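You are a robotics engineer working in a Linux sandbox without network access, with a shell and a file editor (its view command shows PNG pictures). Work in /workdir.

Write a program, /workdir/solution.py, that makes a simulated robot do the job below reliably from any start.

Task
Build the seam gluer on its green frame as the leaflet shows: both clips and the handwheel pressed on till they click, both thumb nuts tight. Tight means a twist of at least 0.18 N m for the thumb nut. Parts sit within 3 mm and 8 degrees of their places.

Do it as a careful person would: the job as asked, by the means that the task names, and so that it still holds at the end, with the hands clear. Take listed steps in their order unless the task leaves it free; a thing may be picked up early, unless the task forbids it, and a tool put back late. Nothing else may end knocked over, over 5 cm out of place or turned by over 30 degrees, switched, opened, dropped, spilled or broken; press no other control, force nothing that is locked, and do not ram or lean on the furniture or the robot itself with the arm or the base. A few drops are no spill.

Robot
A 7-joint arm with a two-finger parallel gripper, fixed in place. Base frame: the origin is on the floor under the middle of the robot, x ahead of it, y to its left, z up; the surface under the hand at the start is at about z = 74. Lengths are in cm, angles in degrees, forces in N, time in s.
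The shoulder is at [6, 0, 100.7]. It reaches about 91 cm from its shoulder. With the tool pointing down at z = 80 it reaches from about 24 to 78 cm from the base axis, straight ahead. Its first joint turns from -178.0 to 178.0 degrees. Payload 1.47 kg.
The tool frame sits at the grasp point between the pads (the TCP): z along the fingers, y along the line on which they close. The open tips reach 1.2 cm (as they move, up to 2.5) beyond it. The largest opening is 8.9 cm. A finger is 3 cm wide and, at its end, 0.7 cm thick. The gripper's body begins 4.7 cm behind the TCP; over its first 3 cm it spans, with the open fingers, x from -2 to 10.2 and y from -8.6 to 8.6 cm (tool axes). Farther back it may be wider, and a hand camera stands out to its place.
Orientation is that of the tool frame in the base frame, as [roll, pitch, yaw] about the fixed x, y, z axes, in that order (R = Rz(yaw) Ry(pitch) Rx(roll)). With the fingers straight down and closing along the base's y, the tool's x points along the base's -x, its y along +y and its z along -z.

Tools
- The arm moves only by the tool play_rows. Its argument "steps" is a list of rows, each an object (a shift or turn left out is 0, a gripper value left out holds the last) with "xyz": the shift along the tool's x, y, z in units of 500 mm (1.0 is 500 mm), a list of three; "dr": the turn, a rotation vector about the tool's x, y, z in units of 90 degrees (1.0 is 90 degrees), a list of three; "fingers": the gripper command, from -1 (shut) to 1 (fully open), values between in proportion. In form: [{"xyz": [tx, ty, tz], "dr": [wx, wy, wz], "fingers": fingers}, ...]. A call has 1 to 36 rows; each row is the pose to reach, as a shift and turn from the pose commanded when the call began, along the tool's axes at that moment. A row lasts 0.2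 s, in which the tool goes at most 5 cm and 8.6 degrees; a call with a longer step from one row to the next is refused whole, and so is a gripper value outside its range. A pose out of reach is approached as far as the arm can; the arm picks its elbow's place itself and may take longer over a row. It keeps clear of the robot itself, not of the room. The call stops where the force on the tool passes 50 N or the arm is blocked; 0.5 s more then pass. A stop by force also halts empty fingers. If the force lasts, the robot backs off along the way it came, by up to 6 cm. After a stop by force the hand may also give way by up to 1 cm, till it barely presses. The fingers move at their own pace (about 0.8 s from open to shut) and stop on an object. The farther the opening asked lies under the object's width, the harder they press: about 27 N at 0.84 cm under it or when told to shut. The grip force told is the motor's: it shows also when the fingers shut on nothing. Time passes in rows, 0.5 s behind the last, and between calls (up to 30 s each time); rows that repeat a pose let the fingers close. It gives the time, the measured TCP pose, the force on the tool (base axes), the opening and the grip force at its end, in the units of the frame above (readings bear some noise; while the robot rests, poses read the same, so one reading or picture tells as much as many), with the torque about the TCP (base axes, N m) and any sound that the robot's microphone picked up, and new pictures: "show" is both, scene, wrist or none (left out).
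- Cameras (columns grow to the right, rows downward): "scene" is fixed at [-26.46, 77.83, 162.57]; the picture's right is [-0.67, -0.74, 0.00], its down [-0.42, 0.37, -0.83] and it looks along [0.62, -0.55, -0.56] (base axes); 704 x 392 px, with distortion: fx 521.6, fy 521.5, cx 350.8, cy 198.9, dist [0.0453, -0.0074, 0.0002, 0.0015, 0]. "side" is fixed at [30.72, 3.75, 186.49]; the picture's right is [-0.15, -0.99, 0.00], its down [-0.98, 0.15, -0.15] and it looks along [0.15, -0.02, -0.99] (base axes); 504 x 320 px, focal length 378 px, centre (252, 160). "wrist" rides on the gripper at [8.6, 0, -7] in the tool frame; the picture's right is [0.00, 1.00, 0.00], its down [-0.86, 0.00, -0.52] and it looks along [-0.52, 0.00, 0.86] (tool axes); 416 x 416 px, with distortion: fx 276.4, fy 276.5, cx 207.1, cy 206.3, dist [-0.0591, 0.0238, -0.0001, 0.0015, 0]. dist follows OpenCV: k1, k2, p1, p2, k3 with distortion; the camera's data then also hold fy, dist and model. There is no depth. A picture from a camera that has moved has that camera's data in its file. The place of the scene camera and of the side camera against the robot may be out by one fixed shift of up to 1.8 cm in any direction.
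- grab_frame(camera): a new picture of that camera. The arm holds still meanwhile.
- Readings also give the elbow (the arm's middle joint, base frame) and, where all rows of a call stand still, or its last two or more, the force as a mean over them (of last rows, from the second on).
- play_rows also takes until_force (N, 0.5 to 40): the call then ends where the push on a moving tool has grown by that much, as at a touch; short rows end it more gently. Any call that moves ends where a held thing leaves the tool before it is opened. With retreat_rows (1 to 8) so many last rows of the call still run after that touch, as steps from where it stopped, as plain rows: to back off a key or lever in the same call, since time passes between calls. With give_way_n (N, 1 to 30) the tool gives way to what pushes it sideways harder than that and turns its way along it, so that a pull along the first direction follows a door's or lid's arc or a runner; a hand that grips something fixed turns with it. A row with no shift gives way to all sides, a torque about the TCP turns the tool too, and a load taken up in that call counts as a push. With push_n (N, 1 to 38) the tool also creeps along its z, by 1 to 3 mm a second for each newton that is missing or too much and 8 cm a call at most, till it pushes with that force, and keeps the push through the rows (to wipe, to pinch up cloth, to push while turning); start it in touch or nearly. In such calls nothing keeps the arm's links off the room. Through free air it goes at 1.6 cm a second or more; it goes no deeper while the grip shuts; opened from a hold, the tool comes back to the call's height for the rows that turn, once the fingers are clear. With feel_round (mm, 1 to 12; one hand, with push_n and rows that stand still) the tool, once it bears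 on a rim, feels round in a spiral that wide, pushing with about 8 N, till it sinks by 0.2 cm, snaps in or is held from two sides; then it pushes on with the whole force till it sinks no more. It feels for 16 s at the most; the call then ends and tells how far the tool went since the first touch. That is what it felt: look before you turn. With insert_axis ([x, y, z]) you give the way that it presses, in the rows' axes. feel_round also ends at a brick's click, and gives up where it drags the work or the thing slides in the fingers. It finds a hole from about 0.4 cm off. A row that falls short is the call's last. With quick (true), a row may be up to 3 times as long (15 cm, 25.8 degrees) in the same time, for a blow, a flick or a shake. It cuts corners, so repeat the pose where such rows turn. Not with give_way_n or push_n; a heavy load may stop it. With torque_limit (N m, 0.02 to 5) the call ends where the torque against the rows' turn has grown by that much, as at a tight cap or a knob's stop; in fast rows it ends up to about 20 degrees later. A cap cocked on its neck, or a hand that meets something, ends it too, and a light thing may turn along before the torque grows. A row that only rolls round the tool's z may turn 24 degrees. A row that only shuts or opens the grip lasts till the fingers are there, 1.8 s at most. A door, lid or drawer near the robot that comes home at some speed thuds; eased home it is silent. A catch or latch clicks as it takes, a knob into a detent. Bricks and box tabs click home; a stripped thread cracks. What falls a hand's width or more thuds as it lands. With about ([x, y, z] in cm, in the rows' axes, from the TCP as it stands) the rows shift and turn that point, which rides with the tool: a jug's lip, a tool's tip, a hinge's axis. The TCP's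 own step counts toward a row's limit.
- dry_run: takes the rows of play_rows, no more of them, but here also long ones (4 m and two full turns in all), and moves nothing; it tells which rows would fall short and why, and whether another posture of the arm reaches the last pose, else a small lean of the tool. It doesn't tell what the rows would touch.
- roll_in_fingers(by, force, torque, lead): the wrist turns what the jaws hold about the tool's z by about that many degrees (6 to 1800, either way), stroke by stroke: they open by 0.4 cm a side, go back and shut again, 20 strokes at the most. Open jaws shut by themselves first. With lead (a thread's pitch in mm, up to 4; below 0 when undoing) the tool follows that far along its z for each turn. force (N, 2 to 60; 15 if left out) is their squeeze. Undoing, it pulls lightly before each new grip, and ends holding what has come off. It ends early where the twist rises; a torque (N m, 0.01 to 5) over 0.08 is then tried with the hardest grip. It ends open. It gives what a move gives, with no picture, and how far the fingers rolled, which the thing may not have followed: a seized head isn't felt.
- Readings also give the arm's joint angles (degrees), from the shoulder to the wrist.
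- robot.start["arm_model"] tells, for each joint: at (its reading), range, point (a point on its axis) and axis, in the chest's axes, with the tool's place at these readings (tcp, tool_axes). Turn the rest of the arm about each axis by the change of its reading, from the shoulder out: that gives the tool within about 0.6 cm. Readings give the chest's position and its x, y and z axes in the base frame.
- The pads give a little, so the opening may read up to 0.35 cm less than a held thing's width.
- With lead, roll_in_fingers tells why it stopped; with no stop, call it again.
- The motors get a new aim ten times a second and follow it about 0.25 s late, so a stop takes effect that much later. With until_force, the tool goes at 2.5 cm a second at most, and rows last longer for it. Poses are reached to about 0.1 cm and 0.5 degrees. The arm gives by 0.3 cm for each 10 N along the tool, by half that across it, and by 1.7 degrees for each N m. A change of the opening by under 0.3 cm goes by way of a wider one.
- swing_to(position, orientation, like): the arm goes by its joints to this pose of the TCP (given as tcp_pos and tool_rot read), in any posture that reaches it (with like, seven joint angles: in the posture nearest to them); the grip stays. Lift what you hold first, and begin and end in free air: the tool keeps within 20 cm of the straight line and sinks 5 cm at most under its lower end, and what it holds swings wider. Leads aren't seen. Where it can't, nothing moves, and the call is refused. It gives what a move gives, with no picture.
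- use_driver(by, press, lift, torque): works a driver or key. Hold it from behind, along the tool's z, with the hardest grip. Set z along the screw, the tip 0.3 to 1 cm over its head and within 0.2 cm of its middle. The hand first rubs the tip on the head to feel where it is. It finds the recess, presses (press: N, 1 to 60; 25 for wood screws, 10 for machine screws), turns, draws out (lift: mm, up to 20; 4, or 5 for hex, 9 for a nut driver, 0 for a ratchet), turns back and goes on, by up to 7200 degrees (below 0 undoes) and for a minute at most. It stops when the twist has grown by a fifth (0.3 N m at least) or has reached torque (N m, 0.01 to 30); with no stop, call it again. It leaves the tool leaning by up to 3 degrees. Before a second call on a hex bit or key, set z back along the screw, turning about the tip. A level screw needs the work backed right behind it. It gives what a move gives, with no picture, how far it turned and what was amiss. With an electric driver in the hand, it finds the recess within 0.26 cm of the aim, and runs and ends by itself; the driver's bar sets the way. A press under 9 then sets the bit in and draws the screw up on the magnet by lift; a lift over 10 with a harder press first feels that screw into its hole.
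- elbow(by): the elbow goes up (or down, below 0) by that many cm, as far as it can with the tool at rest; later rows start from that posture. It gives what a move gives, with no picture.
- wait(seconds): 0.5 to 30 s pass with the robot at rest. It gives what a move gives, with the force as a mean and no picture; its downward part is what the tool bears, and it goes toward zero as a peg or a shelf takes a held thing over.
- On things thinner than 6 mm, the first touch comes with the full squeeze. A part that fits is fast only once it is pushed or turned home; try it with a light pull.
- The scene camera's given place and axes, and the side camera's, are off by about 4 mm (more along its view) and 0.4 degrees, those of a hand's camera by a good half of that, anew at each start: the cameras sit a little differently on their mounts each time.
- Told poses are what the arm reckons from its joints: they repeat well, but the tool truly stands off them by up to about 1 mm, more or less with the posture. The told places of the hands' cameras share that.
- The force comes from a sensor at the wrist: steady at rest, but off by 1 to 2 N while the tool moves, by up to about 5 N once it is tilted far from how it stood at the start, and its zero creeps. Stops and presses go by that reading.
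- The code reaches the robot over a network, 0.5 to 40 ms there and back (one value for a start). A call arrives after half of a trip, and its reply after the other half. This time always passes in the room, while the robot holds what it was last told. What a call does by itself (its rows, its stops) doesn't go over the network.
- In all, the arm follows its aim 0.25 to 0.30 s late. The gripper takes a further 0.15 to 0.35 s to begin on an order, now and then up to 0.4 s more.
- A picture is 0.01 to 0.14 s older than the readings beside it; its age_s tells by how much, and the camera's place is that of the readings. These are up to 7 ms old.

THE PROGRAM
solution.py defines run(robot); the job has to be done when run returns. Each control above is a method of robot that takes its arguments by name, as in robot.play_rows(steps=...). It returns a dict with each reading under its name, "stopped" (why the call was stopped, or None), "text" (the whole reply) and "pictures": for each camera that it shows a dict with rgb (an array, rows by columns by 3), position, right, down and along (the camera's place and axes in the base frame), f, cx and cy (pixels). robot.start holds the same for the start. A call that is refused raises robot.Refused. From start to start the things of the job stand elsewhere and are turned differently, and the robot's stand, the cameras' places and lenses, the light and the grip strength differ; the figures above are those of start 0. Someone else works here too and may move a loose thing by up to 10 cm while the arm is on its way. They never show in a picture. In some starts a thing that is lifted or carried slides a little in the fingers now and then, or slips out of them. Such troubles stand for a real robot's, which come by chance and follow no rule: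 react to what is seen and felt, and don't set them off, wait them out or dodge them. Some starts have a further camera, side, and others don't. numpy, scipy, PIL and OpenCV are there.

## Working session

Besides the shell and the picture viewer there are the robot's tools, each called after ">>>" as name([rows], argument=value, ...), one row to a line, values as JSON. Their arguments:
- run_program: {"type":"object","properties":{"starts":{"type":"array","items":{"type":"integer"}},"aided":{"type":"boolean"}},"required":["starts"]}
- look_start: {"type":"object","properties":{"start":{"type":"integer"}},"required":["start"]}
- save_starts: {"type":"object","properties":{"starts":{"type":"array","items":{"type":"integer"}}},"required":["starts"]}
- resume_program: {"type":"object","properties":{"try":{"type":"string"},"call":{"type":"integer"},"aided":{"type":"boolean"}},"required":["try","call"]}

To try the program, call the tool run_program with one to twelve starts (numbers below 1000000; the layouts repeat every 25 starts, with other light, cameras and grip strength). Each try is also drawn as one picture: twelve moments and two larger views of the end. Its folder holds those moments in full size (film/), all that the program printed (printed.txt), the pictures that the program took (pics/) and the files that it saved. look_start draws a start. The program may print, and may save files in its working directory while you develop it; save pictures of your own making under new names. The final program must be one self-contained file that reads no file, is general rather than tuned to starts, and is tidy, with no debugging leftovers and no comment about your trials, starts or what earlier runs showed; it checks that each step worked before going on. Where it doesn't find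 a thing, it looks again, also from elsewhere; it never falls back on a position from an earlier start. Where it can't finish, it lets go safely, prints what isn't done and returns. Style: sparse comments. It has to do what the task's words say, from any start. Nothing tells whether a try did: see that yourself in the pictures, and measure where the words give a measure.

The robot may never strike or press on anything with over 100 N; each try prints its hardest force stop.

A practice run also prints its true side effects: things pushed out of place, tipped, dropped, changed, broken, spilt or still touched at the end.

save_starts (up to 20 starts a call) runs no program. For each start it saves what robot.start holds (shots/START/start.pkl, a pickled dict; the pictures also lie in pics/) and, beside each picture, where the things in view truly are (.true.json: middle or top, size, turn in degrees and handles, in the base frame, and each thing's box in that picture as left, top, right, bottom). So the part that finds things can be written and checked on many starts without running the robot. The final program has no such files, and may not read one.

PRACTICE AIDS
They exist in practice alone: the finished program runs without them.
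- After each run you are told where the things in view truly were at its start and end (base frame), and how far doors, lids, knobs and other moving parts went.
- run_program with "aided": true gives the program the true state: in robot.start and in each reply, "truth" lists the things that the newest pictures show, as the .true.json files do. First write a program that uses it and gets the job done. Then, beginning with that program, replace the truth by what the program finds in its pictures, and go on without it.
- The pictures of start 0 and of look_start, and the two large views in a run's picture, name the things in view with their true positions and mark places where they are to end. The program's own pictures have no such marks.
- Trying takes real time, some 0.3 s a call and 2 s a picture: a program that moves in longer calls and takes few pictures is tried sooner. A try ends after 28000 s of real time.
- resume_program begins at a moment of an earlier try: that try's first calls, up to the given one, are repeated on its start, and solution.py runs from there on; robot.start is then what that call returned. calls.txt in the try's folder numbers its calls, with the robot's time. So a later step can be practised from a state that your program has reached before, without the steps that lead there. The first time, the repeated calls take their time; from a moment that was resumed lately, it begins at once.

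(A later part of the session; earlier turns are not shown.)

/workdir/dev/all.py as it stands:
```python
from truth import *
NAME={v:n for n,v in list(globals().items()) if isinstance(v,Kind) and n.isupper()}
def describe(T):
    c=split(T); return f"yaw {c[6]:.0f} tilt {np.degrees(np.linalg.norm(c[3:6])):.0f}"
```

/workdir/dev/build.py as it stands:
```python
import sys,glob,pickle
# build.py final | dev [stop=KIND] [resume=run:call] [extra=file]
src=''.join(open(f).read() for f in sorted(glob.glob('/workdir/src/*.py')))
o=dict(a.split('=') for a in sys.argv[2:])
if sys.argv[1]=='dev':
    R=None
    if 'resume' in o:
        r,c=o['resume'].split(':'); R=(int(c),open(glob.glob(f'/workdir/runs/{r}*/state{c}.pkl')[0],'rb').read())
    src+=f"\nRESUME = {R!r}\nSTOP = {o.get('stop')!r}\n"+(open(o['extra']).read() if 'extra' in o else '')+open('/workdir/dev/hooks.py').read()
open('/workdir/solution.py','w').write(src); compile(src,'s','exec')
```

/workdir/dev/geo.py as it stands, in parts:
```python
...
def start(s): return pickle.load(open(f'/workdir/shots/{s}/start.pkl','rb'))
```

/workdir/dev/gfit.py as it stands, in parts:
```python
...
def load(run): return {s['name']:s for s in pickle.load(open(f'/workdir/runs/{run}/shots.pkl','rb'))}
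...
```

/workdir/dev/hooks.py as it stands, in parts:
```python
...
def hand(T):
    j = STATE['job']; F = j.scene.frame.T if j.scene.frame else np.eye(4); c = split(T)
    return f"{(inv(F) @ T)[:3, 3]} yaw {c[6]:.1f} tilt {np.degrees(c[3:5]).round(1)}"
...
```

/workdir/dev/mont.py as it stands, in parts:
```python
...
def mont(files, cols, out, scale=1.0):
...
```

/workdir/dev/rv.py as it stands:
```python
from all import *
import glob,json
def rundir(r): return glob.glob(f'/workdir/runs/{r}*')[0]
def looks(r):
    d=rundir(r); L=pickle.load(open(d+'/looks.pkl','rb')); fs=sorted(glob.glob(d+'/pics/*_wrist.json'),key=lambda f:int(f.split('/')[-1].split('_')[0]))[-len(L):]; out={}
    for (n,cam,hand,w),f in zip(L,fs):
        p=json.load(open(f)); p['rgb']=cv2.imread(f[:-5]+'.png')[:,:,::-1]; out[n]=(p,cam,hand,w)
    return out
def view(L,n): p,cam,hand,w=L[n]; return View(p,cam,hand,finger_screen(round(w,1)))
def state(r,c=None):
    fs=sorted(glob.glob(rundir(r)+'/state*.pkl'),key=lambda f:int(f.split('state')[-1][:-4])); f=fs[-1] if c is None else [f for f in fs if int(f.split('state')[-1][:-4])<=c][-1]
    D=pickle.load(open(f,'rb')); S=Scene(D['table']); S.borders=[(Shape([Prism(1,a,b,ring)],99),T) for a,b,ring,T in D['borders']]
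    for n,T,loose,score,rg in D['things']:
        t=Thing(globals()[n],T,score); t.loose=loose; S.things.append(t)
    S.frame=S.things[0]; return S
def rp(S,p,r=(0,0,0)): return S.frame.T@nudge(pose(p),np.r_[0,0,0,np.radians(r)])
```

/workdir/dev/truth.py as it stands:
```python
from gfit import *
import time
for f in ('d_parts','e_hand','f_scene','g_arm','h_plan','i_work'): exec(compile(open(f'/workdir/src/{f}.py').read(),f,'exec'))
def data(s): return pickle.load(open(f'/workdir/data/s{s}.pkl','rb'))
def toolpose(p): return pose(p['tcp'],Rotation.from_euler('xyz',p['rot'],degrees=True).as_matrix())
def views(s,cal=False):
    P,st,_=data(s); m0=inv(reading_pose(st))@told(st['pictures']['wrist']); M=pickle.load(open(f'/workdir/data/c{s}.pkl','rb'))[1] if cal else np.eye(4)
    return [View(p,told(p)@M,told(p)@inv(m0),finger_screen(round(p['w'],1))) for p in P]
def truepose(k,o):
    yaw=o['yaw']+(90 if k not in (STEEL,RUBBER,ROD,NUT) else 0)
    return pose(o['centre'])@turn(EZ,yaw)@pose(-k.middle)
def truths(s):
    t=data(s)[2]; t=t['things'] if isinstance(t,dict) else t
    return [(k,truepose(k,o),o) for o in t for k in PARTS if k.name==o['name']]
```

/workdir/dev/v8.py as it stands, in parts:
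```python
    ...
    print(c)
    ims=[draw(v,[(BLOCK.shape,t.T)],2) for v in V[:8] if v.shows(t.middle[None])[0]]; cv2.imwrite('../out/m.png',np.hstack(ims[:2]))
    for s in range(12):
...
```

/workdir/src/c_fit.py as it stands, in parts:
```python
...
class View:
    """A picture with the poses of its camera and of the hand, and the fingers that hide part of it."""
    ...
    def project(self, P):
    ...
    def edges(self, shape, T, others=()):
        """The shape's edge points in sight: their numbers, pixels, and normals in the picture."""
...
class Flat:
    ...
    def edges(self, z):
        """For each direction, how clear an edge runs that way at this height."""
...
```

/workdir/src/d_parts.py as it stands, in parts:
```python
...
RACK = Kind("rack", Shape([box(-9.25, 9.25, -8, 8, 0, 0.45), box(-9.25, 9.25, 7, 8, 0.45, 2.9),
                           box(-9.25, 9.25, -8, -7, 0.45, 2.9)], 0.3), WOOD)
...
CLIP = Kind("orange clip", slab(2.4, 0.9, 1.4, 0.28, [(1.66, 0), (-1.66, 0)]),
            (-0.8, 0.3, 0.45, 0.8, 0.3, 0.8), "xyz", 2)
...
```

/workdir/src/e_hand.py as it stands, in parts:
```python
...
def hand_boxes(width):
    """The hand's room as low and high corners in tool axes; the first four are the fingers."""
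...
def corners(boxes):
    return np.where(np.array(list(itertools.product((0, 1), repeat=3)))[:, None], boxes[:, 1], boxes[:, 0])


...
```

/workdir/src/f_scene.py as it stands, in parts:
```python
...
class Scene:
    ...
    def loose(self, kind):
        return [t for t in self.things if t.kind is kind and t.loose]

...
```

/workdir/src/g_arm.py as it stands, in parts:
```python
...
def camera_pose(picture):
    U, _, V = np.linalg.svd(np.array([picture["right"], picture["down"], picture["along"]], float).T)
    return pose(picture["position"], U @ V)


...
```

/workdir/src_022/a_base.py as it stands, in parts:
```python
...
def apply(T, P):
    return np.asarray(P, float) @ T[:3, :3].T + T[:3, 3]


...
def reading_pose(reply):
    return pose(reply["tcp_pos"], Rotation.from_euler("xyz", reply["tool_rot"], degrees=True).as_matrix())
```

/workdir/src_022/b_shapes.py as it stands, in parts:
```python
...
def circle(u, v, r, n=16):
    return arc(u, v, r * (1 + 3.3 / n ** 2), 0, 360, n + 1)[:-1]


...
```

View /workdir/runs/024_start0/film.png

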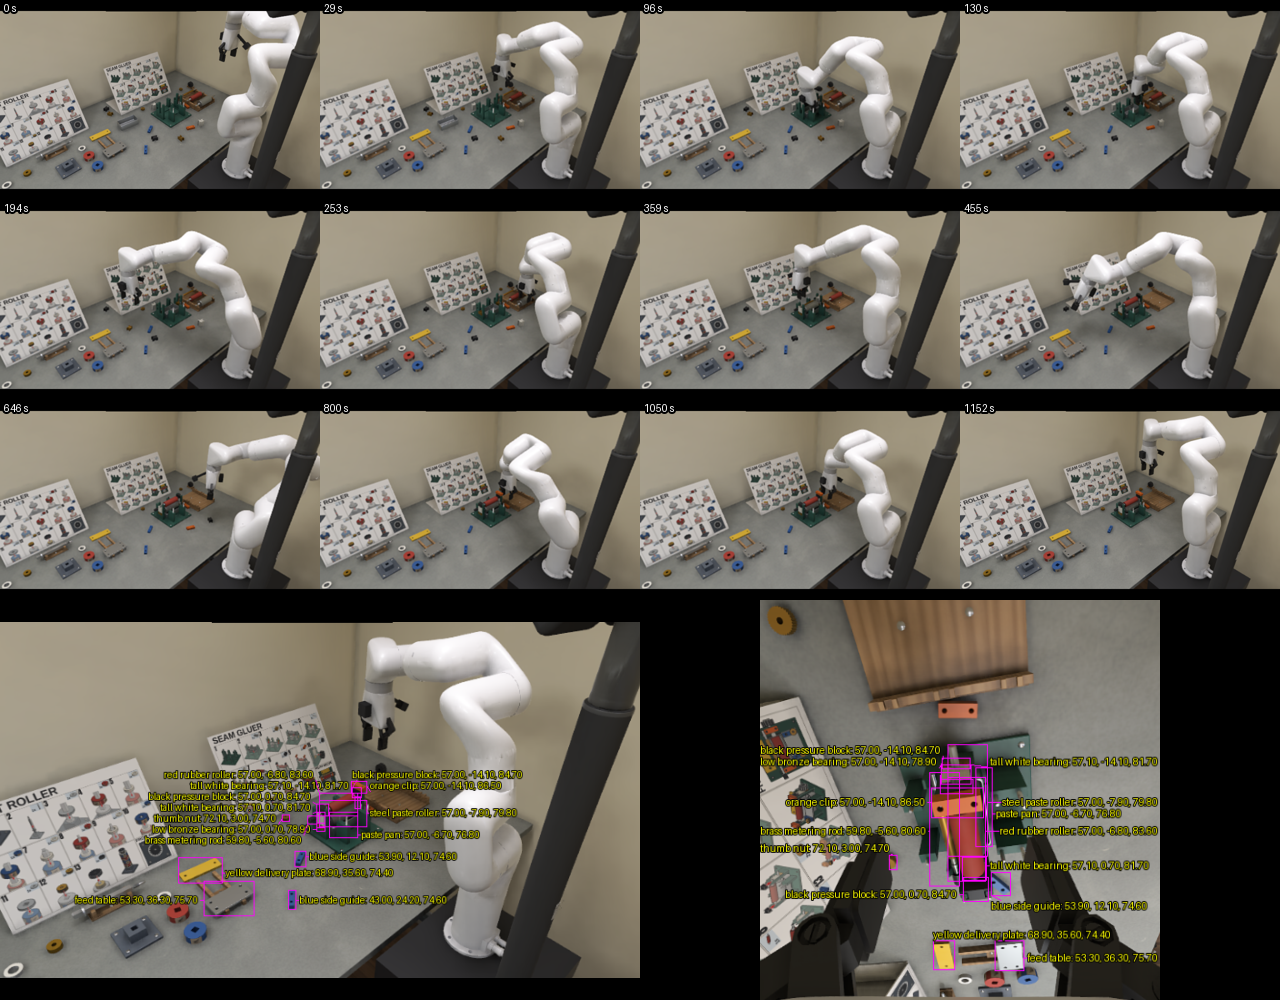

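```bash
cd /workdir/dev; sed -n '/MOUNT CLIP (0, 7.42/,$p' ../runs/024_start0/log.txt | head -50 | cut -c1-260; grep -A30 SURVEY ../runs/024_start0/log.txt | head -30; grep -A30 SURVEY ../runs/022_start0/log.txt | grep "RACK\|CLIP\|RUBBER"
```

```text
== MOUNT CLIP (0, 7.42, 11.83) after call 346 real 1114 robot 878
  plan CLIP at [ 55.93 -20.28  74.65] cost 5.6 pick [ -0.95 -13.01   2.44] yaw -99.9 tilt [-0. -0.] w4.80 G[0.   0.6  2.44] put [ 0.    8.02 14.27] yaw -90.0 tilt [-0. -0.] drop 0.0 direct
   #347 t740 play 1  -> [ 0.03 -7.47 21.68] yaw 0.0 tilt [ 0.2 -0.1] F[-0.3  0.   0.7] w2.40 q[-51  15  66 -26] 
   #348 t744 play 17  -> [ -0.87 -13.09   9.46] yaw -99.8 tilt [-0.  -0.1] F[-0.3 -0.2  0.7] w6.28 q[-60  40  57  52] 
   #349 look
  confirm 0.83 moved [-0.    0.05  0.  ] 0.1 
  plan CLIP at [ 55.93 -20.23  74.65] cost 5.5 pick [ -0.95 -12.96   2.44] yaw -99.8 tilt [-0. -0.] w4.80 G[0.   0.6  2.44] put [ 0.    8.02 14.27] yaw -90.0 tilt [-0. -0.] drop 0.0 direct
   #350 t746 play 1  -> [ -0.92 -12.87   9.42] yaw -99.7 tilt [-0.  -0.1] F[-0.2  0.   0.4] w6.28 q[-60  40  57  52] 
   #351 t748 play 12 {'until_force': 6} -> [ -0.89 -12.95   5.09] yaw -99.7 tilt [ 0.1 -0.1] F[-0.1 -0.4  1.1] w6.28 q[-55  44  52  49] stopped in row 11: '
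   #352 t750 play 5  -> [ -0.91 -12.99  12.12] yaw -99.7 tilt [-0.  -0.2] F[-0.2  0.   0.4] w6.28 q[-61  37  59  54] 
  MISHAP the grip on the orange clip failed
   #353 t752 play 7  -> [ -0.92 -12.92  19.54] yaw -99.7 tilt [-0.  -0.1] F[-0.2  0.   0.4] w6.28 q[-68  31  68  57] 
  plan CLIP at [ 55.93 -20.23  74.65] cost 7.1 pick [ -0.86 -12.45   3.35] yaw -99.8 tilt [ 5.9 -1. ] w4.80 G[0.   1.12 3.35] put [ 0.    8.54 15.18] yaw -90.0 tilt [ 6. -0.] drop 0.0 direct
   #354 t754 play 3  -> [ -0.8  -12.52  10.31] yaw -99.7 tilt [ 5.7 -0.8] F[-0.4 -0.1  0.6] w6.28 q[-57  41  61  50] 
   #355 look
  confirm 0.83 moved [-0.02 -0.02 -0.  ] 0.1 
  plan CLIP at [ 55.92 -20.25  74.65] cost 7.1 pick [ -0.87 -12.47   3.35] yaw -99.9 tilt [ 5.9 -1. ] w4.80 G[0.   1.12 3.35] put [ 0.    8.54 15.18] yaw -90.0 tilt [ 6. -0.] drop 0.0 direct
   #356 t757 play 1  -> [ -0.86 -12.45  10.29] yaw -99.6 tilt [ 5.6 -0.9] F[-0.2 -0.1  0.8] w6.28 q[-57  41  61  50] 
   #357 t760 play 12 {'until_force': 6} -> [ -0.83 -12.51   4.63] yaw -99.9 tilt [ 5.9 -0.9] F[-0.4  0.1  0.8] w6.28 q[-52  48  56  46] stopped in row 12: '
   #358 t762 play 5  -> [ -0.86 -12.47  11.62] yaw -99.9 tilt [ 5.8 -0.9] F[-0.6  0.   0.2] w6.28 q[-58  40  62  51] 
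  MISHAP the grip on the orange clip failed
   #359 t764 play 7  -> [ -0.86 -12.51  19.52] yaw -99.9 tilt [ 5.8 -1. ] F[ 0.1 -0.3  0.7] w6.28 q[-64  34  71  56] 
  plan CLIP at [ 55.92 -20.25  74.65] cost 9.7 pick [ -0.96 -12.98   2.44] yaw -99.9 tilt [-0. -0.] w4.80 G[0.   0.6  2.44] put [-21.44 -13.97   2.44] yaw 60.0 tilt [ 0. -0.] drop 0.0 STAGE
   #360 t770 play 3  -> [ -0.95 -13.01   9.39] yaw -99.9 tilt [0.4 0. ] F[-0.2  0.2  0.3] w6.28 q[-58  39  56  53] 
   #361 look
  confirm 0.83 moved [ 0.04  0.01 -0.  ] 0.2 
  plan CLIP at [ 55.96 -20.24  74.65] cost 9.7 pick [ -0.92 -12.97   2.44] yaw -99.7 tilt [-0. -0.] w4.80 G[0.   0.6  2.44] put [-21.44 -13.97   2.44] yaw 60.0 tilt [ 0. -0.] drop 0.0 STAGE
   #362 t774 play 1  -> [ -0.93 -12.89   9.42] yaw -99.9 tilt [-0.1  0. ] F[-0.4  0.   0.5] w6.28 q[-58  38  56  53] 
   #363 t777 play 12 {'until_force': 6} -> [ -0.93 -12.96   5.07] yaw -99.9 tilt [ 0.2 -0.1] F[-0.8  0.2  1.8] w6.28 q[-54  44  52  50] stopped in row 11: '
   #364 t779 play 5  -> [ -0.87 -12.97  12.06] yaw -99.9 tilt [ 0.1 -0.1] F[0.  0.1 0.9] w6.28 q[-60  36  59  54] 
  MISHAP the grip on the orange clip failed
   #365 t781 play 7  -> [ -0.91 -12.95  19.47] yaw -99.9 tilt [ 0.1 -0.1] F[-0.3  0.   0.5] w6.28 q[-67  30  67  58] 
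  plan CLIP at [ 55.96 -20.24  74.65] cost 11.4 pick [ -0.84 -12.46   3.35] yaw -99.7 tilt [ 5.9 -1. ] w4.80 G[0.   1.12 3.35] put [-22.26 -13.45   3.35] yaw 0.0 tilt [-0.  6.] drop 0.0 STAGE
   #366 t785 play 3  -> [ -0.86 -12.46  10.29] yaw -99.8 tilt [ 5.8 -1.1] F[ 0.1 -0.3  0.4] w6.28 q[-56  41  60  50] 
   #367 look
  confirm 0.82 moved [-0.02 -0.   -0.  ] 0.0 
  plan CLIP at [ 55.94 -20.25  74.65] cost 11.4 pick [ -0.85 -12.46   3.35] yaw -99.8 tilt [ 5.9 -1. ] w4.80 G[0.   1.12 3.35] put [-22.26 -13.45   3.35] yaw 0.0 tilt [-0.  6.] drop 0.0 STAGE
  DRAG CLIP
  rescue [ -1.04 -13.57   2.66] yaw -90.0 tilt [ 0. -0.] open 5.8 by None
   #368 t800 play 3  -> [ -1.1  -13.51   9.65] yaw -90.1 tilt [0. 0.] F[-0.2 -0.1  0.2] w5.80 q[-58  38  56  43] 
   #369 t803 play 12 {'until_force': 6} -> [ -1.   -13.61   5.06] yaw -90.1 tilt [ 0.1 -0. ] F[-0.6 -0.4  1. ] w5.80 q[-52  42  51  40] stopped in row 11: '
   #370 t805 play 5  -> [ -1.02 -13.53  12.05] yaw -90.1 tilt [0. 0.] F[-0.4  0.   0.4] w5.80 q[-59  34  58  45] 
   #371 t807 play 7  -> [ -1.02 -13.54  19.54] yaw -90.1 tilt [0. 0.] F[-0.3 -0.1  0.6] w5.80 q[-65  28  67  49] 
  LOOK FOR CLIP
   #372 t808 play 1  -> [ -1.06 -16.11  19.51] yaw -92.0 tilt [-0. -0.] F[-0.3 -0.3  0.4] w8.88 q[-64  30  68  48] 
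   #373 look
   #374 t811 play 10  -> [  1.33 -14.53  19.54] yaw -22.1 tilt [-0.1  0.1] F[ 0.1 -0.3  0.9] w8.88 q[-49  22  67 -14] 
   #375 look
   #376 t814 play 10  -> [  0.66 -11.76  19.5 ] yaw 47.9 tilt [-0.1  0.1] F[-0.3 -0.4  0.5] w8.88 q[-36  13  63 -76] 
   #377 look
SURVEY frame [56.98 -6.68 73.95] corr [ 0.04 -0.09 -0.2 ] [(-5, array([15.25, 50.1 ]), 103.5), (-1, array([ 17.5, -18.9]), 23.9), (-4, array([16.25, 47.6 ]), 104.5), (-3, array([17.25, 45.6 ]), 104.5), (6, array([20. , 55.1]), 108.5), (-90, array([ 45.75, -99.  ]), 99.0)] 
     FRAME [56.18 -6.68 80.2 ] 1.00
     RUBBER [ 56.91 -30.19  77.46] 0.64
     PAN [66.12 18.89 75.81] 0.69
     PLATE [68.95 35.59 74.44] 0.84
     FEED [53.32 36.28 75.65] 0.85
     CLIP [39.39 -5.86 74.73] 0.86
     CLIP [ 55.94 -20.25  74.75] 0.80
     GUIDE [43.05 24.17 74.59] 0.84
     GUIDE [53.89 12.14 74.64] 0.79
     LOW [36.69  4.91 74.91] 0.73
     LOW [81.62 21.22 74.93] 0.73
     NUT [ 72.99 -32.93  74.77] 0.79
     NUT [72.12  3.   74.8 ] 0.77
     ROD [ 63.44 -29.14  77.43] 0.57
     REST [57.52 36.27 74.7 ] 0.74
     TALL [68.43 -3.25 75.99] 0.70
     TALL [ 37.34 -12.21  75.95] 0.64
     BLOCK [87.67 20.35 75.  ] 0.78
     BLOCK [46.14 15.5  75.02] 0.73
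     WHEEL [ 71.19 -41.3   76.51] 0.69
     STEEL [ 49.44 -31.3   77.45] 0.54
     RACK [ 56.72 -30.22  75.5 ] 0.47
     CRADLE [ 71.2  -41.19  74.55] 1.00
== MOUNT PAN (0, 0, 1.0) after call 33 real 167 robot 55
  plan PAN at [66.12 18.89 75.81] cost 0.8 pick [ 9.17 25.44  4.84] yaw 82.3 tilt [12.9 -0.7] w5.80 G[-0.   -0.13  4.78] put [0.   0.13 5.78] yaw -90.0 tilt [-13.  -0.] drop 0.0 direct
   #34 t72 play 6  -> [ 9.16 25.46 11.84] yaw 82.1 tilt [12.8 -0.6] F[-0.2 -0.2  0.3] w7.28 q[ 17   3  53 -70] 
   #35 look
  confirm 0.66 moved [ 0.01 -0.06 -0.06] 179.9 T-E [-0.02  0.07  0.05]
  plan PAN at [66.12 18.83 75.75] cost 0.8 pick [ 9.13 25.38  4.78] yaw 82.4 tilt [12.9 -1.7] w5.80 G[-0.   -0.13  4.78] put [0.   0.13 5.78] yaw -90.0 tilt [-13.  -0.] drop 0.0 direct
     RUBBER [ 56.92 -30.23  77.42] 0.65
     CLIP [39.38 -5.86 74.68] 0.85
     CLIP [ 55.95 -20.27  74.74] 0.78
     RACK [ 56.74 -30.26  75.47] 0.47
```

```bash
cd /workdir/dev; export OMP_NUM_THREADS=1; cat mont.py; grep -n "def " truth.py xlib.py v8.py | head -40; cat > c6.py <<'E'
from rv import *
L=looks('024_start0'); S=state('024_start0',346)
rack=[t for t in S.things if t.kind is RACK][0]
print(rack.T.round(2))
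ims=[]
for n in (349,373,375,377):
    v=view(L,n); im=cv2.resize(v.picture['rgb'][:,:,::-1],None,fx=2,fy=2,interpolation=cv2.INTER_CUBIC).copy()
    for t in [rack]+S.loose(CLIP):
        k,uv,nn,o=v.edges(t.kind.shape,t.T)
        for p in uv: cv2.circle(im,tuple(np.round(p*2+0.5).astype(int).tolist()),1,(0,255,0),-1)
    ims.append(im)
mont(ims,2,'../out/m.png')
E
python c6.py
```

```text
import sys, cv2, numpy as np
def mont(files, cols, out, scale=1.0):
    ims=[cv2.imread(f) if isinstance(f,str) else f for f in files]
    ims=[cv2.resize(i,None,fx=scale,fy=scale,interpolation=cv2.INTER_CUBIC) if scale!=1 else i for i in ims]
    h=max(i.shape[0] for i in ims); w=max(i.shape[1] for i in ims)
    rows=(len(ims)+cols-1)//cols
    M=np.zeros((rows*h,cols*w,3),np.uint8)
    for k,i in enumerate(ims):
        r,c=divmod(k,cols); M[r*h:r*h+i.shape[0],c*w:c*w+i.shape[1]]=i
    cv2.imwrite(out,M)
if __name__=='__main__':
    mont(sys.argv[4:],int(sys.argv[1]),sys.argv[3],float(sys.argv[2]))
truth.py:4:def data(s): return pickle.load(open(f'/workdir/data/s{s}.pkl','rb'))
truth.py:5:def toolpose(p): return pose(p['tcp'],Rotation.from_euler('xyz',p['rot'],degrees=True).as_matrix())
truth.py:6:def views(s,cal=False):
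truth.py:9:def truepose(k,o):
truth.py:12:def truths(s):
xlib.py:3:def rpy(r): return Rot.from_euler('xyz', r, degrees=True).as_matrix()
xlib.py:4:def Rz(a): return Rot.from_euler('z', a, degrees=True).as_matrix()
xlib.py:5:def Ry(a): return Rot.from_euler('y', a, degrees=True).as_matrix()
xlib.py:6:def Rx(a): return Rot.from_euler('x', a, degrees=True).as_matrix()
xlib.py:8:def tool(yaw=0, pitch=0, roll=0): return Rz(yaw) @ Ry(-pitch) @ Rx(roll) @ DOWN
xlib.py:11:    def __init__(s, robot):
xlib.py:13:    def sync(s):
xlib.py:15:    def go(s, p=None, R=None, f=None, v=4.5, w=8., hold=0, **kw):
xlib.py:34:    def shot(s, name, cam='wrist'):
xlib.py:38:    def look(s, name, target, dist, yaw=0, pitch=0, roll=0):
xlib.py:44:    def save(s, fn): pickle.dump(s.shots, open(fn, 'wb'))
xlib.py:45:    def spin(s, yaw_by):
v8.py:2:def scene(s):
[[  1.     0.    -0.    56.72]
 [ -0.     1.    -0.01 -30.21]
 [  0.     0.01   1.    74.05]
 [  0.     0.     0.     1.  ]]
```

View /workdir/out/m.png

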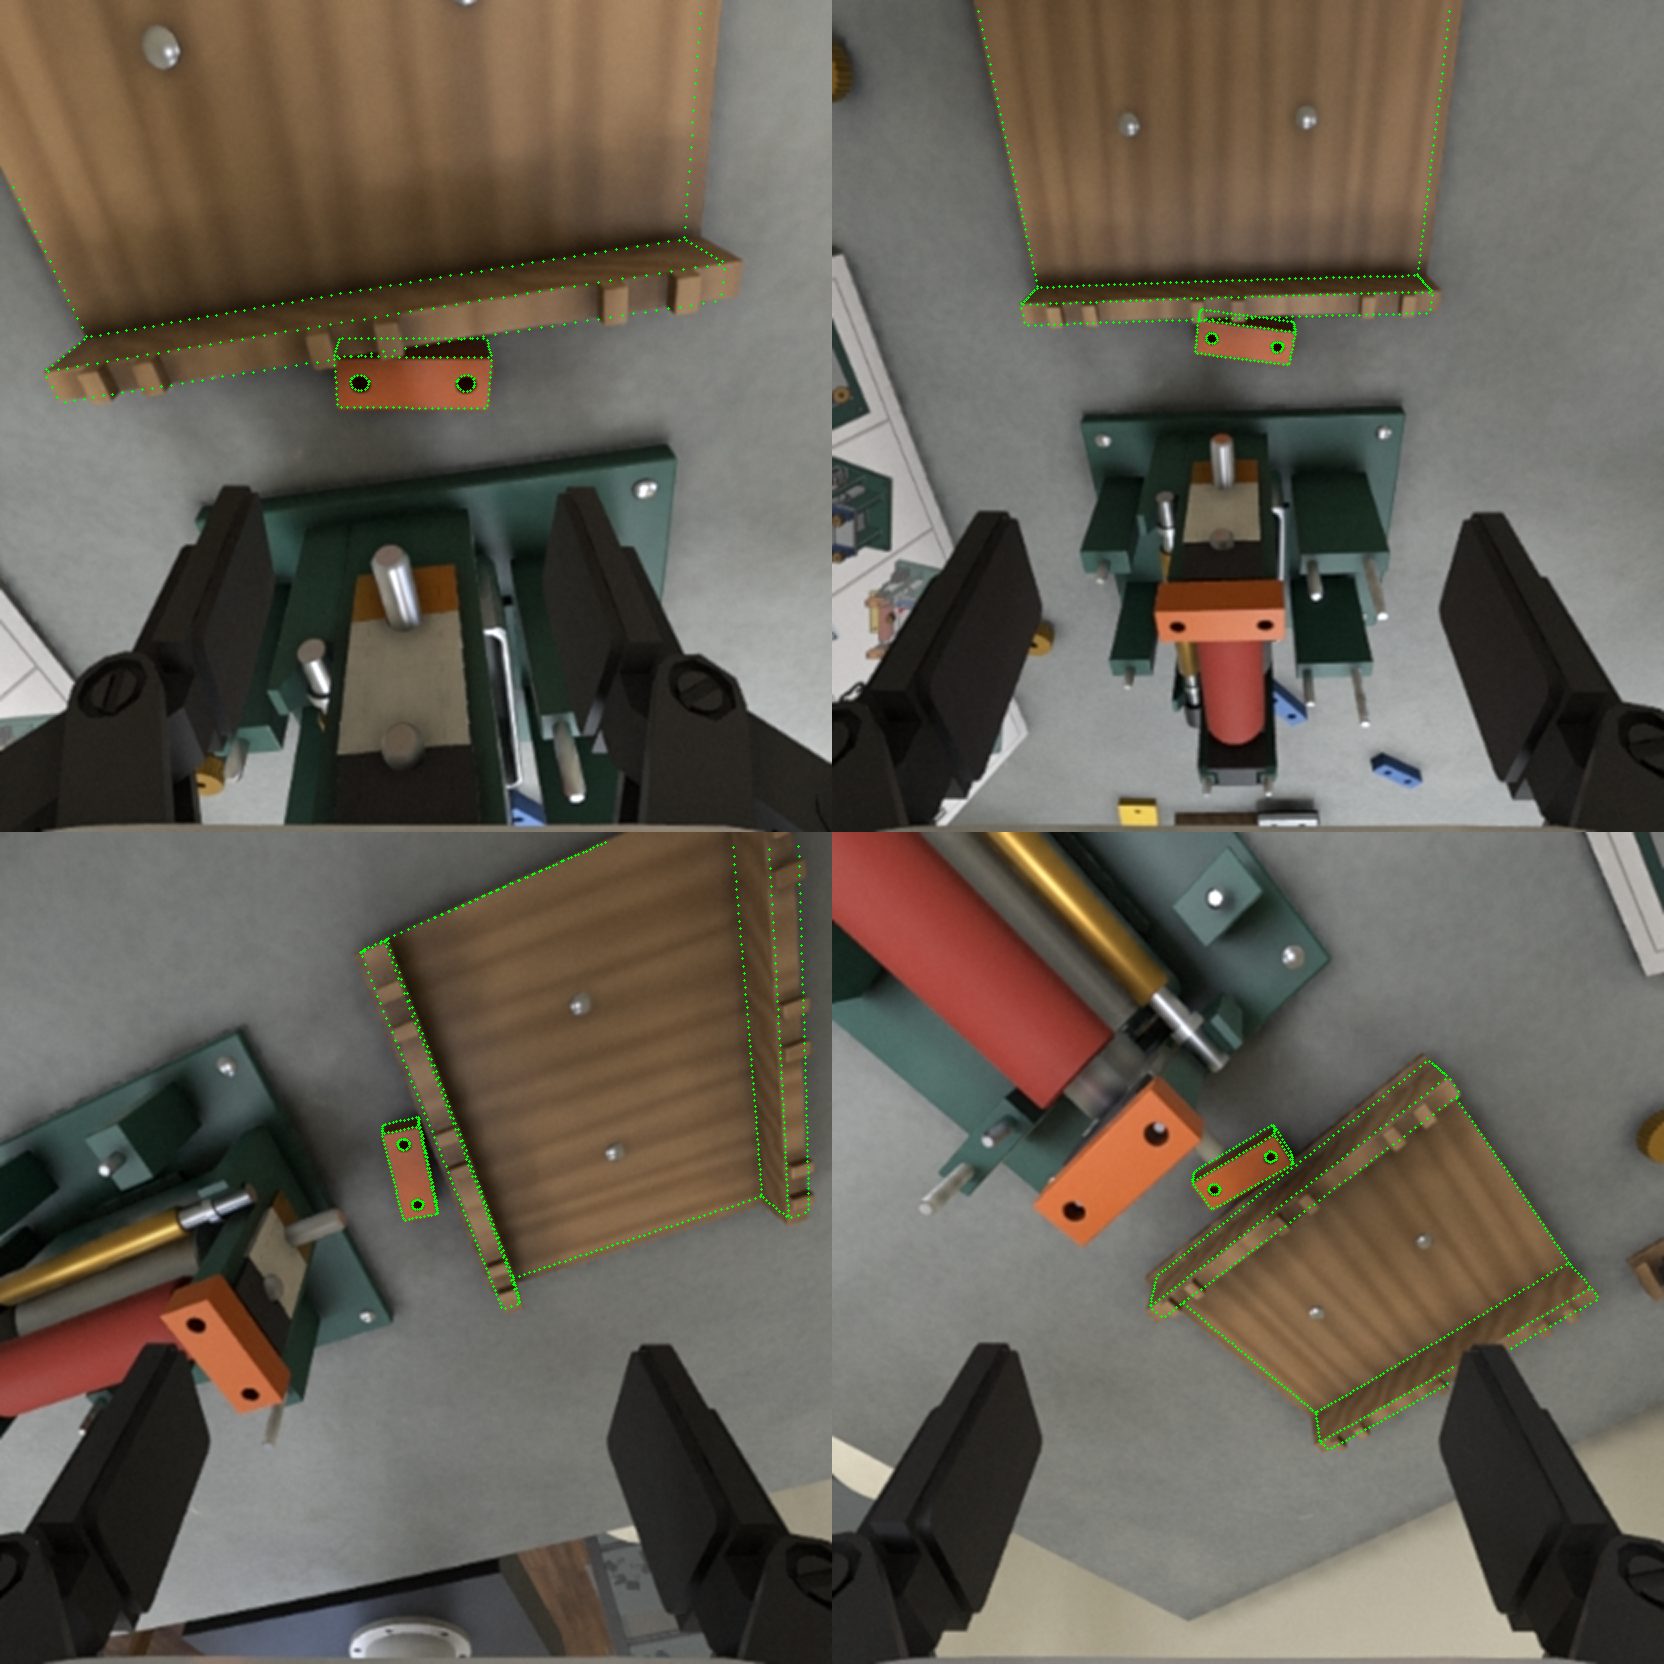

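```bash
cd /workdir/dev; sed -n '/MOUNT CLIP (0, -7.42/,$p' ../runs/024_start0/log.txt | head -14 | cut -c1-260; for r in 022_start0 023_start0; do sed -n '/MOUNT CLIP (0, -7.42/,/MOUNT WHEEL/p' ../runs/$r/log.txt | grep -v "#.*look\|held\|aim" | grep -B1 -A5 "55.9" | cut -c1-230 | head -30; done; sed -n '325,331p;351,353p' ../runs/024_start0/calls.txt | cut -c1-400
```

```text
== MOUNT CLIP (0, -7.42, 11.83) after call 323 real 1064 robot 831
  plan CLIP at [ 55.94 -20.25  74.75] cost 5.6 pick [ -0.94 -12.98   2.54] yaw -100.0 tilt [0.1 0. ] w4.80 G[0.   0.6  2.44] put [ 0.   -6.82 14.27] yaw -90.0 tilt [-0. -0.] drop 0.0 direct
   #324 t698 play 1  -> [-0.03  7.47 20.27] yaw -0.0 tilt [0.2 0.1] F[-0.2  0.2  0.3] w2.48 q[-36   8  61  -5] 
   #325 t702 play 17  -> [ -0.99 -13.05   9.56] yaw -99.8 tilt [0.1 0.2] F[-0.5 -0.1  0.6] w6.28 q[-49  30  53  58] 
   #326 look
  confirm 0.81 moved [-0.   -0.03 -0.1 ] 179.9 
  plan CLIP at [ 55.93 -20.28  74.65] cost 5.6 pick [ -0.95 -13.01   2.44] yaw -99.9 tilt [-0. -0.] w4.80 G[0.   0.6  2.44] put [ 0.   -6.82 14.27] yaw -90.0 tilt [-0. -0.] drop 0.0 direct
   #327 t704 play 1  -> [ -0.93 -12.96   9.42] yaw -99.8 tilt [0.1 0.1] F[0.  0.2 0.6] w6.28 q[-49  30  52  58] 
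   #328 t706 play 12 {'until_force': 6} -> [ -0.98 -13.02   4.45] yaw -99.8 tilt [0.2 0.1] F[-0.3 -0.1  0.7] w6.28 q[-44  35  47  55] stopped in row 12: '
   #329 t708 play 5  -> [ -0.97 -12.97  11.42] yaw -99.8 tilt [ 0.2 -0. ] F[-0.7  0.1  0.2] w6.28 q[-50  28  54  59] 
  MISHAP the grip on the orange clip failed
   #330 t710 play 7  -> [ -0.92 -12.92  19.49] yaw -99.7 tilt [ 0.1 -0. ] F[-0.3  0.2  0.4] w6.28 q[-54  21  64  64] 
  plan CLIP at [39.31 -5.9  74.7 ] cost 0.6 pick [-17.66   0.78   3.01] yaw 68.3 tilt [0.1 0.2] w1.80 G[0.   0.   2.96] put [ 0.   -7.42 14.79] yaw 0.0 tilt [-0. -0.] drop 0.0 direct
   #331 t715 play 23  -> [-17.64   0.79  10.  ] yaw 68.4 tilt [-0.2  0.4] F[-0.4 -0.1  0.8] w5.48 q[-48 -21  42 -63] 
== MOUNT CLIP (0, -7.42, 11.83) after call 371 real 1818 robot 1200
  plan CLIP at [ 55.93 -20.26  74.76] cost 5.6 pick [ -0.95 -12.99   2.54] yaw -100.0 tilt [0.1 0. ] w4.80 G[0.   0.6  2.44] put [ 0.   -6.82 14.27] yaw -90.0 tilt [-0. -0.] drop 0.0 direct
   #372 t996 play 1  -> [ 0.03  7.36 20.26] yaw -0.1 tilt [0.1 0.1] F[-0.3  0.1  0.5] w2.48 q[-37   8  61  -5] 
   #373 t1000 play 17  -> [ -0.91 -12.96   9.48] yaw -99.8 tilt [0.1 0.2] F[ 0.3 -0.3  0.7] w6.28 q[-48  29  52  59] 
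  confirm 0.80 moved [-0.02  0.01 -0.1 ] 0.2 
  plan CLIP at [ 55.9  -20.25  74.65] cost 5.5 pick [ -0.98 -12.98   2.44] yaw -99.8 tilt [-0. -0.] w4.80 G[0.   0.6  2.44] put [ 0.   -6.82 14.27] yaw -90.0 tilt [-0. -0.] drop 0.0 direct
   #375 t1002 play 1  -> [ -0.93 -12.93   9.47] yaw -99.8 tilt [0.1 0.2] F[-0.1 -0.3  0.6] w6.28 q[-48  29  52  59] 
   #376 t1006 play 13 {'until_force': 6} -> [ -0.95 -12.96   4.47] yaw -99.8 tilt [0.2 0.1] F[ 0.  -0.3  1.1] w6.28 q[-44  35  47  55] stopped in row 13: '
   #377 t1007 play 5  -> [ -1.03 -12.92  11.42] yaw -99.8 tilt [0.1 0.1] F[-0.4 -0.3  0.5] w6.28 q[-50  28  54  60] 
  MISHAP the grip on the orange clip failed
   #378 t1009 play 7  -> [ -0.98 -12.98  19.48] yaw -99.8 tilt [0.1 0.1] F[-0.5 -0.2  0.5] w6.28 q[-54  20  64  64] 
--
   #387 t1028 play 8  -> [-17.69   0.78  19.56] yaw 68.3 tilt [-0. -0.] F[-0.4 -0.2  0.4] w3.28 q[-40 -22  62 -59] 
  plan CLIP at [ 55.9  -20.25  74.65] cost 7.1 pick [ -0.99 -13.05   3.35] yaw -99.8 tilt [ 5.9 -1. ] w4.80 G[0.   0.52 3.35] put [ 0.   -6.9  15.18] yaw -90.0 tilt [ 6. -0.] drop 0.0 direct
   #388 t1032 play 1  -> [-17.69   0.78  19.52] yaw 68.3 tilt [0.  0.1] F[ 0.  -0.3  0.9] w3.28 q[-40 -22  62 -59] 
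   #389 t1038 play 26  -> [ -1.04 -13.09  10.29] yaw -100.0 tilt [ 5.7 -1. ] F[-0.4 -0.5  0.3] w6.28 q[-41  30  55  57] 
  confirm 0.83 moved [ 0.02 -0.03  0.  ] 0.1 
  plan CLIP at [ 55.92 -20.27  74.65] cost 7.1 pick [ -0.87 -12.49   3.35] yaw -99.9 tilt [ 5.9 -1. ] w4.80 G[0.   1.12 3.35] put [ 0.   -6.3  15.18] yaw -90.0 tilt [ 6. -0.] drop 0.0 direct
   #391 t1042 play 1  -> [ -0.87 -12.53  10.32] yaw -100.0 tilt [ 5.7 -1. ] F[-0.4 -0.4  0.5] w6.28 q[-41  29  55  58] 
   #392 t1045 play 12 {'until_force': 6} -> [ -0.84 -12.49   4.36] yaw -100.0 tilt [ 5.7 -1. ] F[-0.3 -0.2  0.6] w6.28 q[-37  35  49  54] 
   #393 t1046 play 6 {'until_force': 5} -> [ -0.88 -12.5    3.42] yaw -100.0 tilt [ 5.9 -1. ] F[-0.1 -0.8  0.8] w6.28 q[-36  36  48  53] 
   #394 t1049 play 2  -> [ -0.86 -12.45   3.38] yaw -99.9 tilt [ 6.2 -1.1] F[-0.1 -0.2  0.7] w4.80 q[-36  36  48  53] 
   #395 t1050 play 5  -> [ -0.85 -12.5   10.4 ] yaw -99.8 tilt [ 6.2 -1.1] F[-0.1  0.   0.1] w4.80 q[-42  30  56  57] 
325 701.6 s play_rows
326 701.7 s grab_frame
327 703.5 s play_rows
328 706.4 s play_rows
329 708.0 s play_rows
330 710.0 s play_rows
331 715.4 s play_rows
351 748.3 s play_rows
352 749.9 s play_rows
353 751.9 s play_rows
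```

```bash
cd /workdir/dev; ls ../runs/024_start0/film ../runs/024_start0/pics | head -40; python -c "
import cv2,glob
for f in sorted(glob.glob('/workdir/runs/024_start0/film/*'))[:3]: print(f, cv2.imread(f).shape if f.endswith('png') or f.endswith('jpg') else open(f).read()[:500])"; ls ../runs | head -40; find ../runs -name "*_scene.png" | wc -l;  find ../runs -name "*_side.png" | wc -l
```

```text
../runs/024_start0/film:
00_0s.png
01_29s.png
02_96s.png
03_130s.png
04_194s.png
05_253s.png
06_359s.png
07_455s.png
08_646s.png
09_800s.png
10_1050s.png
11_1152s.png

../runs/024_start0/pics:
000_scene.json
000_scene.png
000_side.json
000_side.png
000_wrist.json
000_wrist.png
004_wrist.json
004_wrist.png
006_wrist.json
006_wrist.png
008_wrist.json
008_wrist.png
010_wrist.json
010_wrist.png
013_wrist.json
013_wrist.png
015_wrist.json
015_wrist.png
017_wrist.json
017_wrist.png
019_wrist.json
019_wrist.png
022_wrist.json
022_wrist.png
024_wrist.json
/workdir/runs/024_start0/film/00_0s.png (400, 640, 3)
/workdir/runs/024_start0/film/01_29s.png (400, 640, 3)
/workdir/runs/024_start0/film/02_96s.png (400, 640, 3)
002_start1
003_start2
004_start2
005_start2
006_start2
008_start7
009_start0
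009_start1
009_start10
009_start11
009_start2
009_start3
009_start4
009_start5
009_start6
009_start8
009_start9
010_start2
011_start2
012_start2
013_start2
014_start2
015_start1
015_start3
016_start0
016_start10
016_start4
016_start6
016_start7
016_start8
017_start0
017_start10
017_start4
017_start6
018_start6
019_start10
020_start10
021_start10
022_start0
022_start1
48
42
```

```bash
cd /workdir/dev; cat > ../solution.py <<'E'
import numpy as np, pickle
from scipy.spatial.transform import Rotation as Ro
def run(robot):
    p = robot.start['pictures']['scene']; C = np.array(p['position']); r, d, a = (np.array(p[k], float) for k in ('right', 'down', 'along'))
    out = []
    robot.swing_to(position=[45, 0, 115], orientation=[180, 0, 0])
    tcp = C + 58 * a + 9 * d
    for roll in (0, 45, 90, 135, 180, 270):
        x = np.cos(np.radians(roll)) * r + np.sin(np.radians(roll)) * a
        R = Ro.from_matrix(np.c_[x, np.cross(d, x), d])
        try: rep = robot.swing_to(position=tcp.tolist(), orientation=R.as_euler('xyz', degrees=True).tolist())
        except robot.Refused as e: print(roll, e); continue
        for f in ((1, -1) if roll in (0, 90) else (0,)):
            rep = robot.play_rows(steps=[{'fingers': f}] * 3)
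            q = robot.grab_frame(camera='scene')['pictures']['scene']
            out.append((roll, rep['tcp_pos'], rep['tool_rot'], rep['gripper_width'], dict(q)))
    pickle.dump(out, open('hand.pkl', 'wb'))
    raise RuntimeError('experiment only')
E
```

```text
(no output)
```

>>> run_program(starts=[0], aided=true)

```text
start 0: the program crashed; ended at 35 s after 23 calls; force stops 0; side effects: none; picture: runs/025_start0/film.png
truly, at the start (base frame, cm): low bronze bearing middle [36.7, 4.9, 74.9], turned -95.0 degrees; low bronze bearing middle [81.6, 21.3, 74.9], turned -66.0 degrees; tall white bearing middle [37.3, -12.2, 75.9], turned -20.0 degrees; tall white bearing middle [68.4, -3.3, 75.9], turned 4.0 degrees; black pressure block middle [46.1, 15.5, 75.0], turned 158.0 degrees; black pressure block middle [87.5, 20.4, 75.0], turned -162.0 degrees; steel paste roller middle [49.4, -31.3, 77.5], turned 0.0 degrees; red rubber roller middle [56.9, -30.2, 77.5], turned 0.0 degrees; brass metering rod middle [63.4, -29.1, 77.4], turned 0.0 degrees; paste pan middle [66.1, 18.9, 75.8], turned -98.0 degrees; feed table middle [53.3, 36.3, 75.7], turned -90.0 degrees; yellow delivery plate middle [68.9, 35.6, 74.4], turned -94.0 degrees; blue side guide middle [43.0, 24.2, 74.6], turned -131.0 degrees; blue side guide middle [53.9, 12.1, 74.6], turned 33.0 degrees; orange clip middle [39.3, -5.9, 74.7], turned 158.0 degrees; thumb nut middle [72.1, 3.0, 74.7], turned 4.0 degrees
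truly, at the end (base frame, cm): low bronze bearing middle [36.7, 4.9, 74.9], turned -95.0 degrees; low bronze bearing middle [81.6, 21.3, 74.9], turned -66.0 degrees; tall white bearing middle [37.3, -12.2, 75.9], turned -20.0 degrees; tall white bearing middle [68.4, -3.3, 75.9], turned 4.0 degrees; black pressure block middle [46.1, 15.5, 75.0], turned 158.0 degrees; black pressure block middle [87.5, 20.4, 75.0], turned -162.0 degrees; steel paste roller middle [49.4, -31.3, 77.5], turned 0.0 degrees; red rubber roller middle [56.9, -30.2, 77.5], turned 0.0 degrees; brass metering rod middle [63.4, -29.1, 77.4], turned 0.0 degrees; paste pan middle [66.1, 18.9, 75.8], turned -98.0 degrees; feed table middle [53.3, 36.3, 75.7], turned -90.0 degrees; yellow delivery plate middle [68.9, 35.6, 74.4], turned -94.0 degrees; blue side guide middle [43.0, 24.2, 74.6], turned -131.0 degrees; blue side guide middle [53.9, 12.1, 74.6], turned 33.0 degrees; orange clip middle [39.3, -5.9, 74.7], turned 158.0 degrees; thumb nut middle [72.1, 3.0, 74.7], turned 4.0 degrees
Traceback (most recent call last):
  File "solution.py", line 18, in run
    raise RuntimeError('experiment only')
RuntimeError: experiment only
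```

```bash
cd /workdir/dev; python build.py dev; export OMP_NUM_THREADS=1; cat > c7.py <<'E'
from rv import *
D=pickle.load(open(rundir('025')+'/hand.pkl','rb')); ims=[]
for roll,p,r,w,q in D:
    T=reading_pose(dict(tcp_pos=p,tool_rot=r)); v=View(q,camera_pose(q)); Z=2.5
    c=v.project(apply(T,[0,0,-11])); x0,y0=(c-[125,135]).astype(int)
    im=cv2.resize(np.clip(255*(q['rgb'][y0:y0+270,x0:x0+250,::-1]/255.)**0.6,0,255).astype(np.uint8),None,fx=Z,fy=Z,interpolation=cv2.INTER_CUBIC).copy()
    for B in corners(hand_boxes(w)).transpose(1,0,2):
        uv=((v.project(apply(T,B))-[x0,y0]+0.5)*Z).astype(np.int32)
        cv2.polylines(im,[cv2.convexHull(uv)],True,(0,255,0),1)
    cv2.putText(im,f'{roll} w{w}',(5,20),0,0.6,(0,0,255),2)
    ims.append(im)
print(len(ims))
mont(ims[:6],3,'../out/m.png')
E
python c7.py
```

```text
8
```

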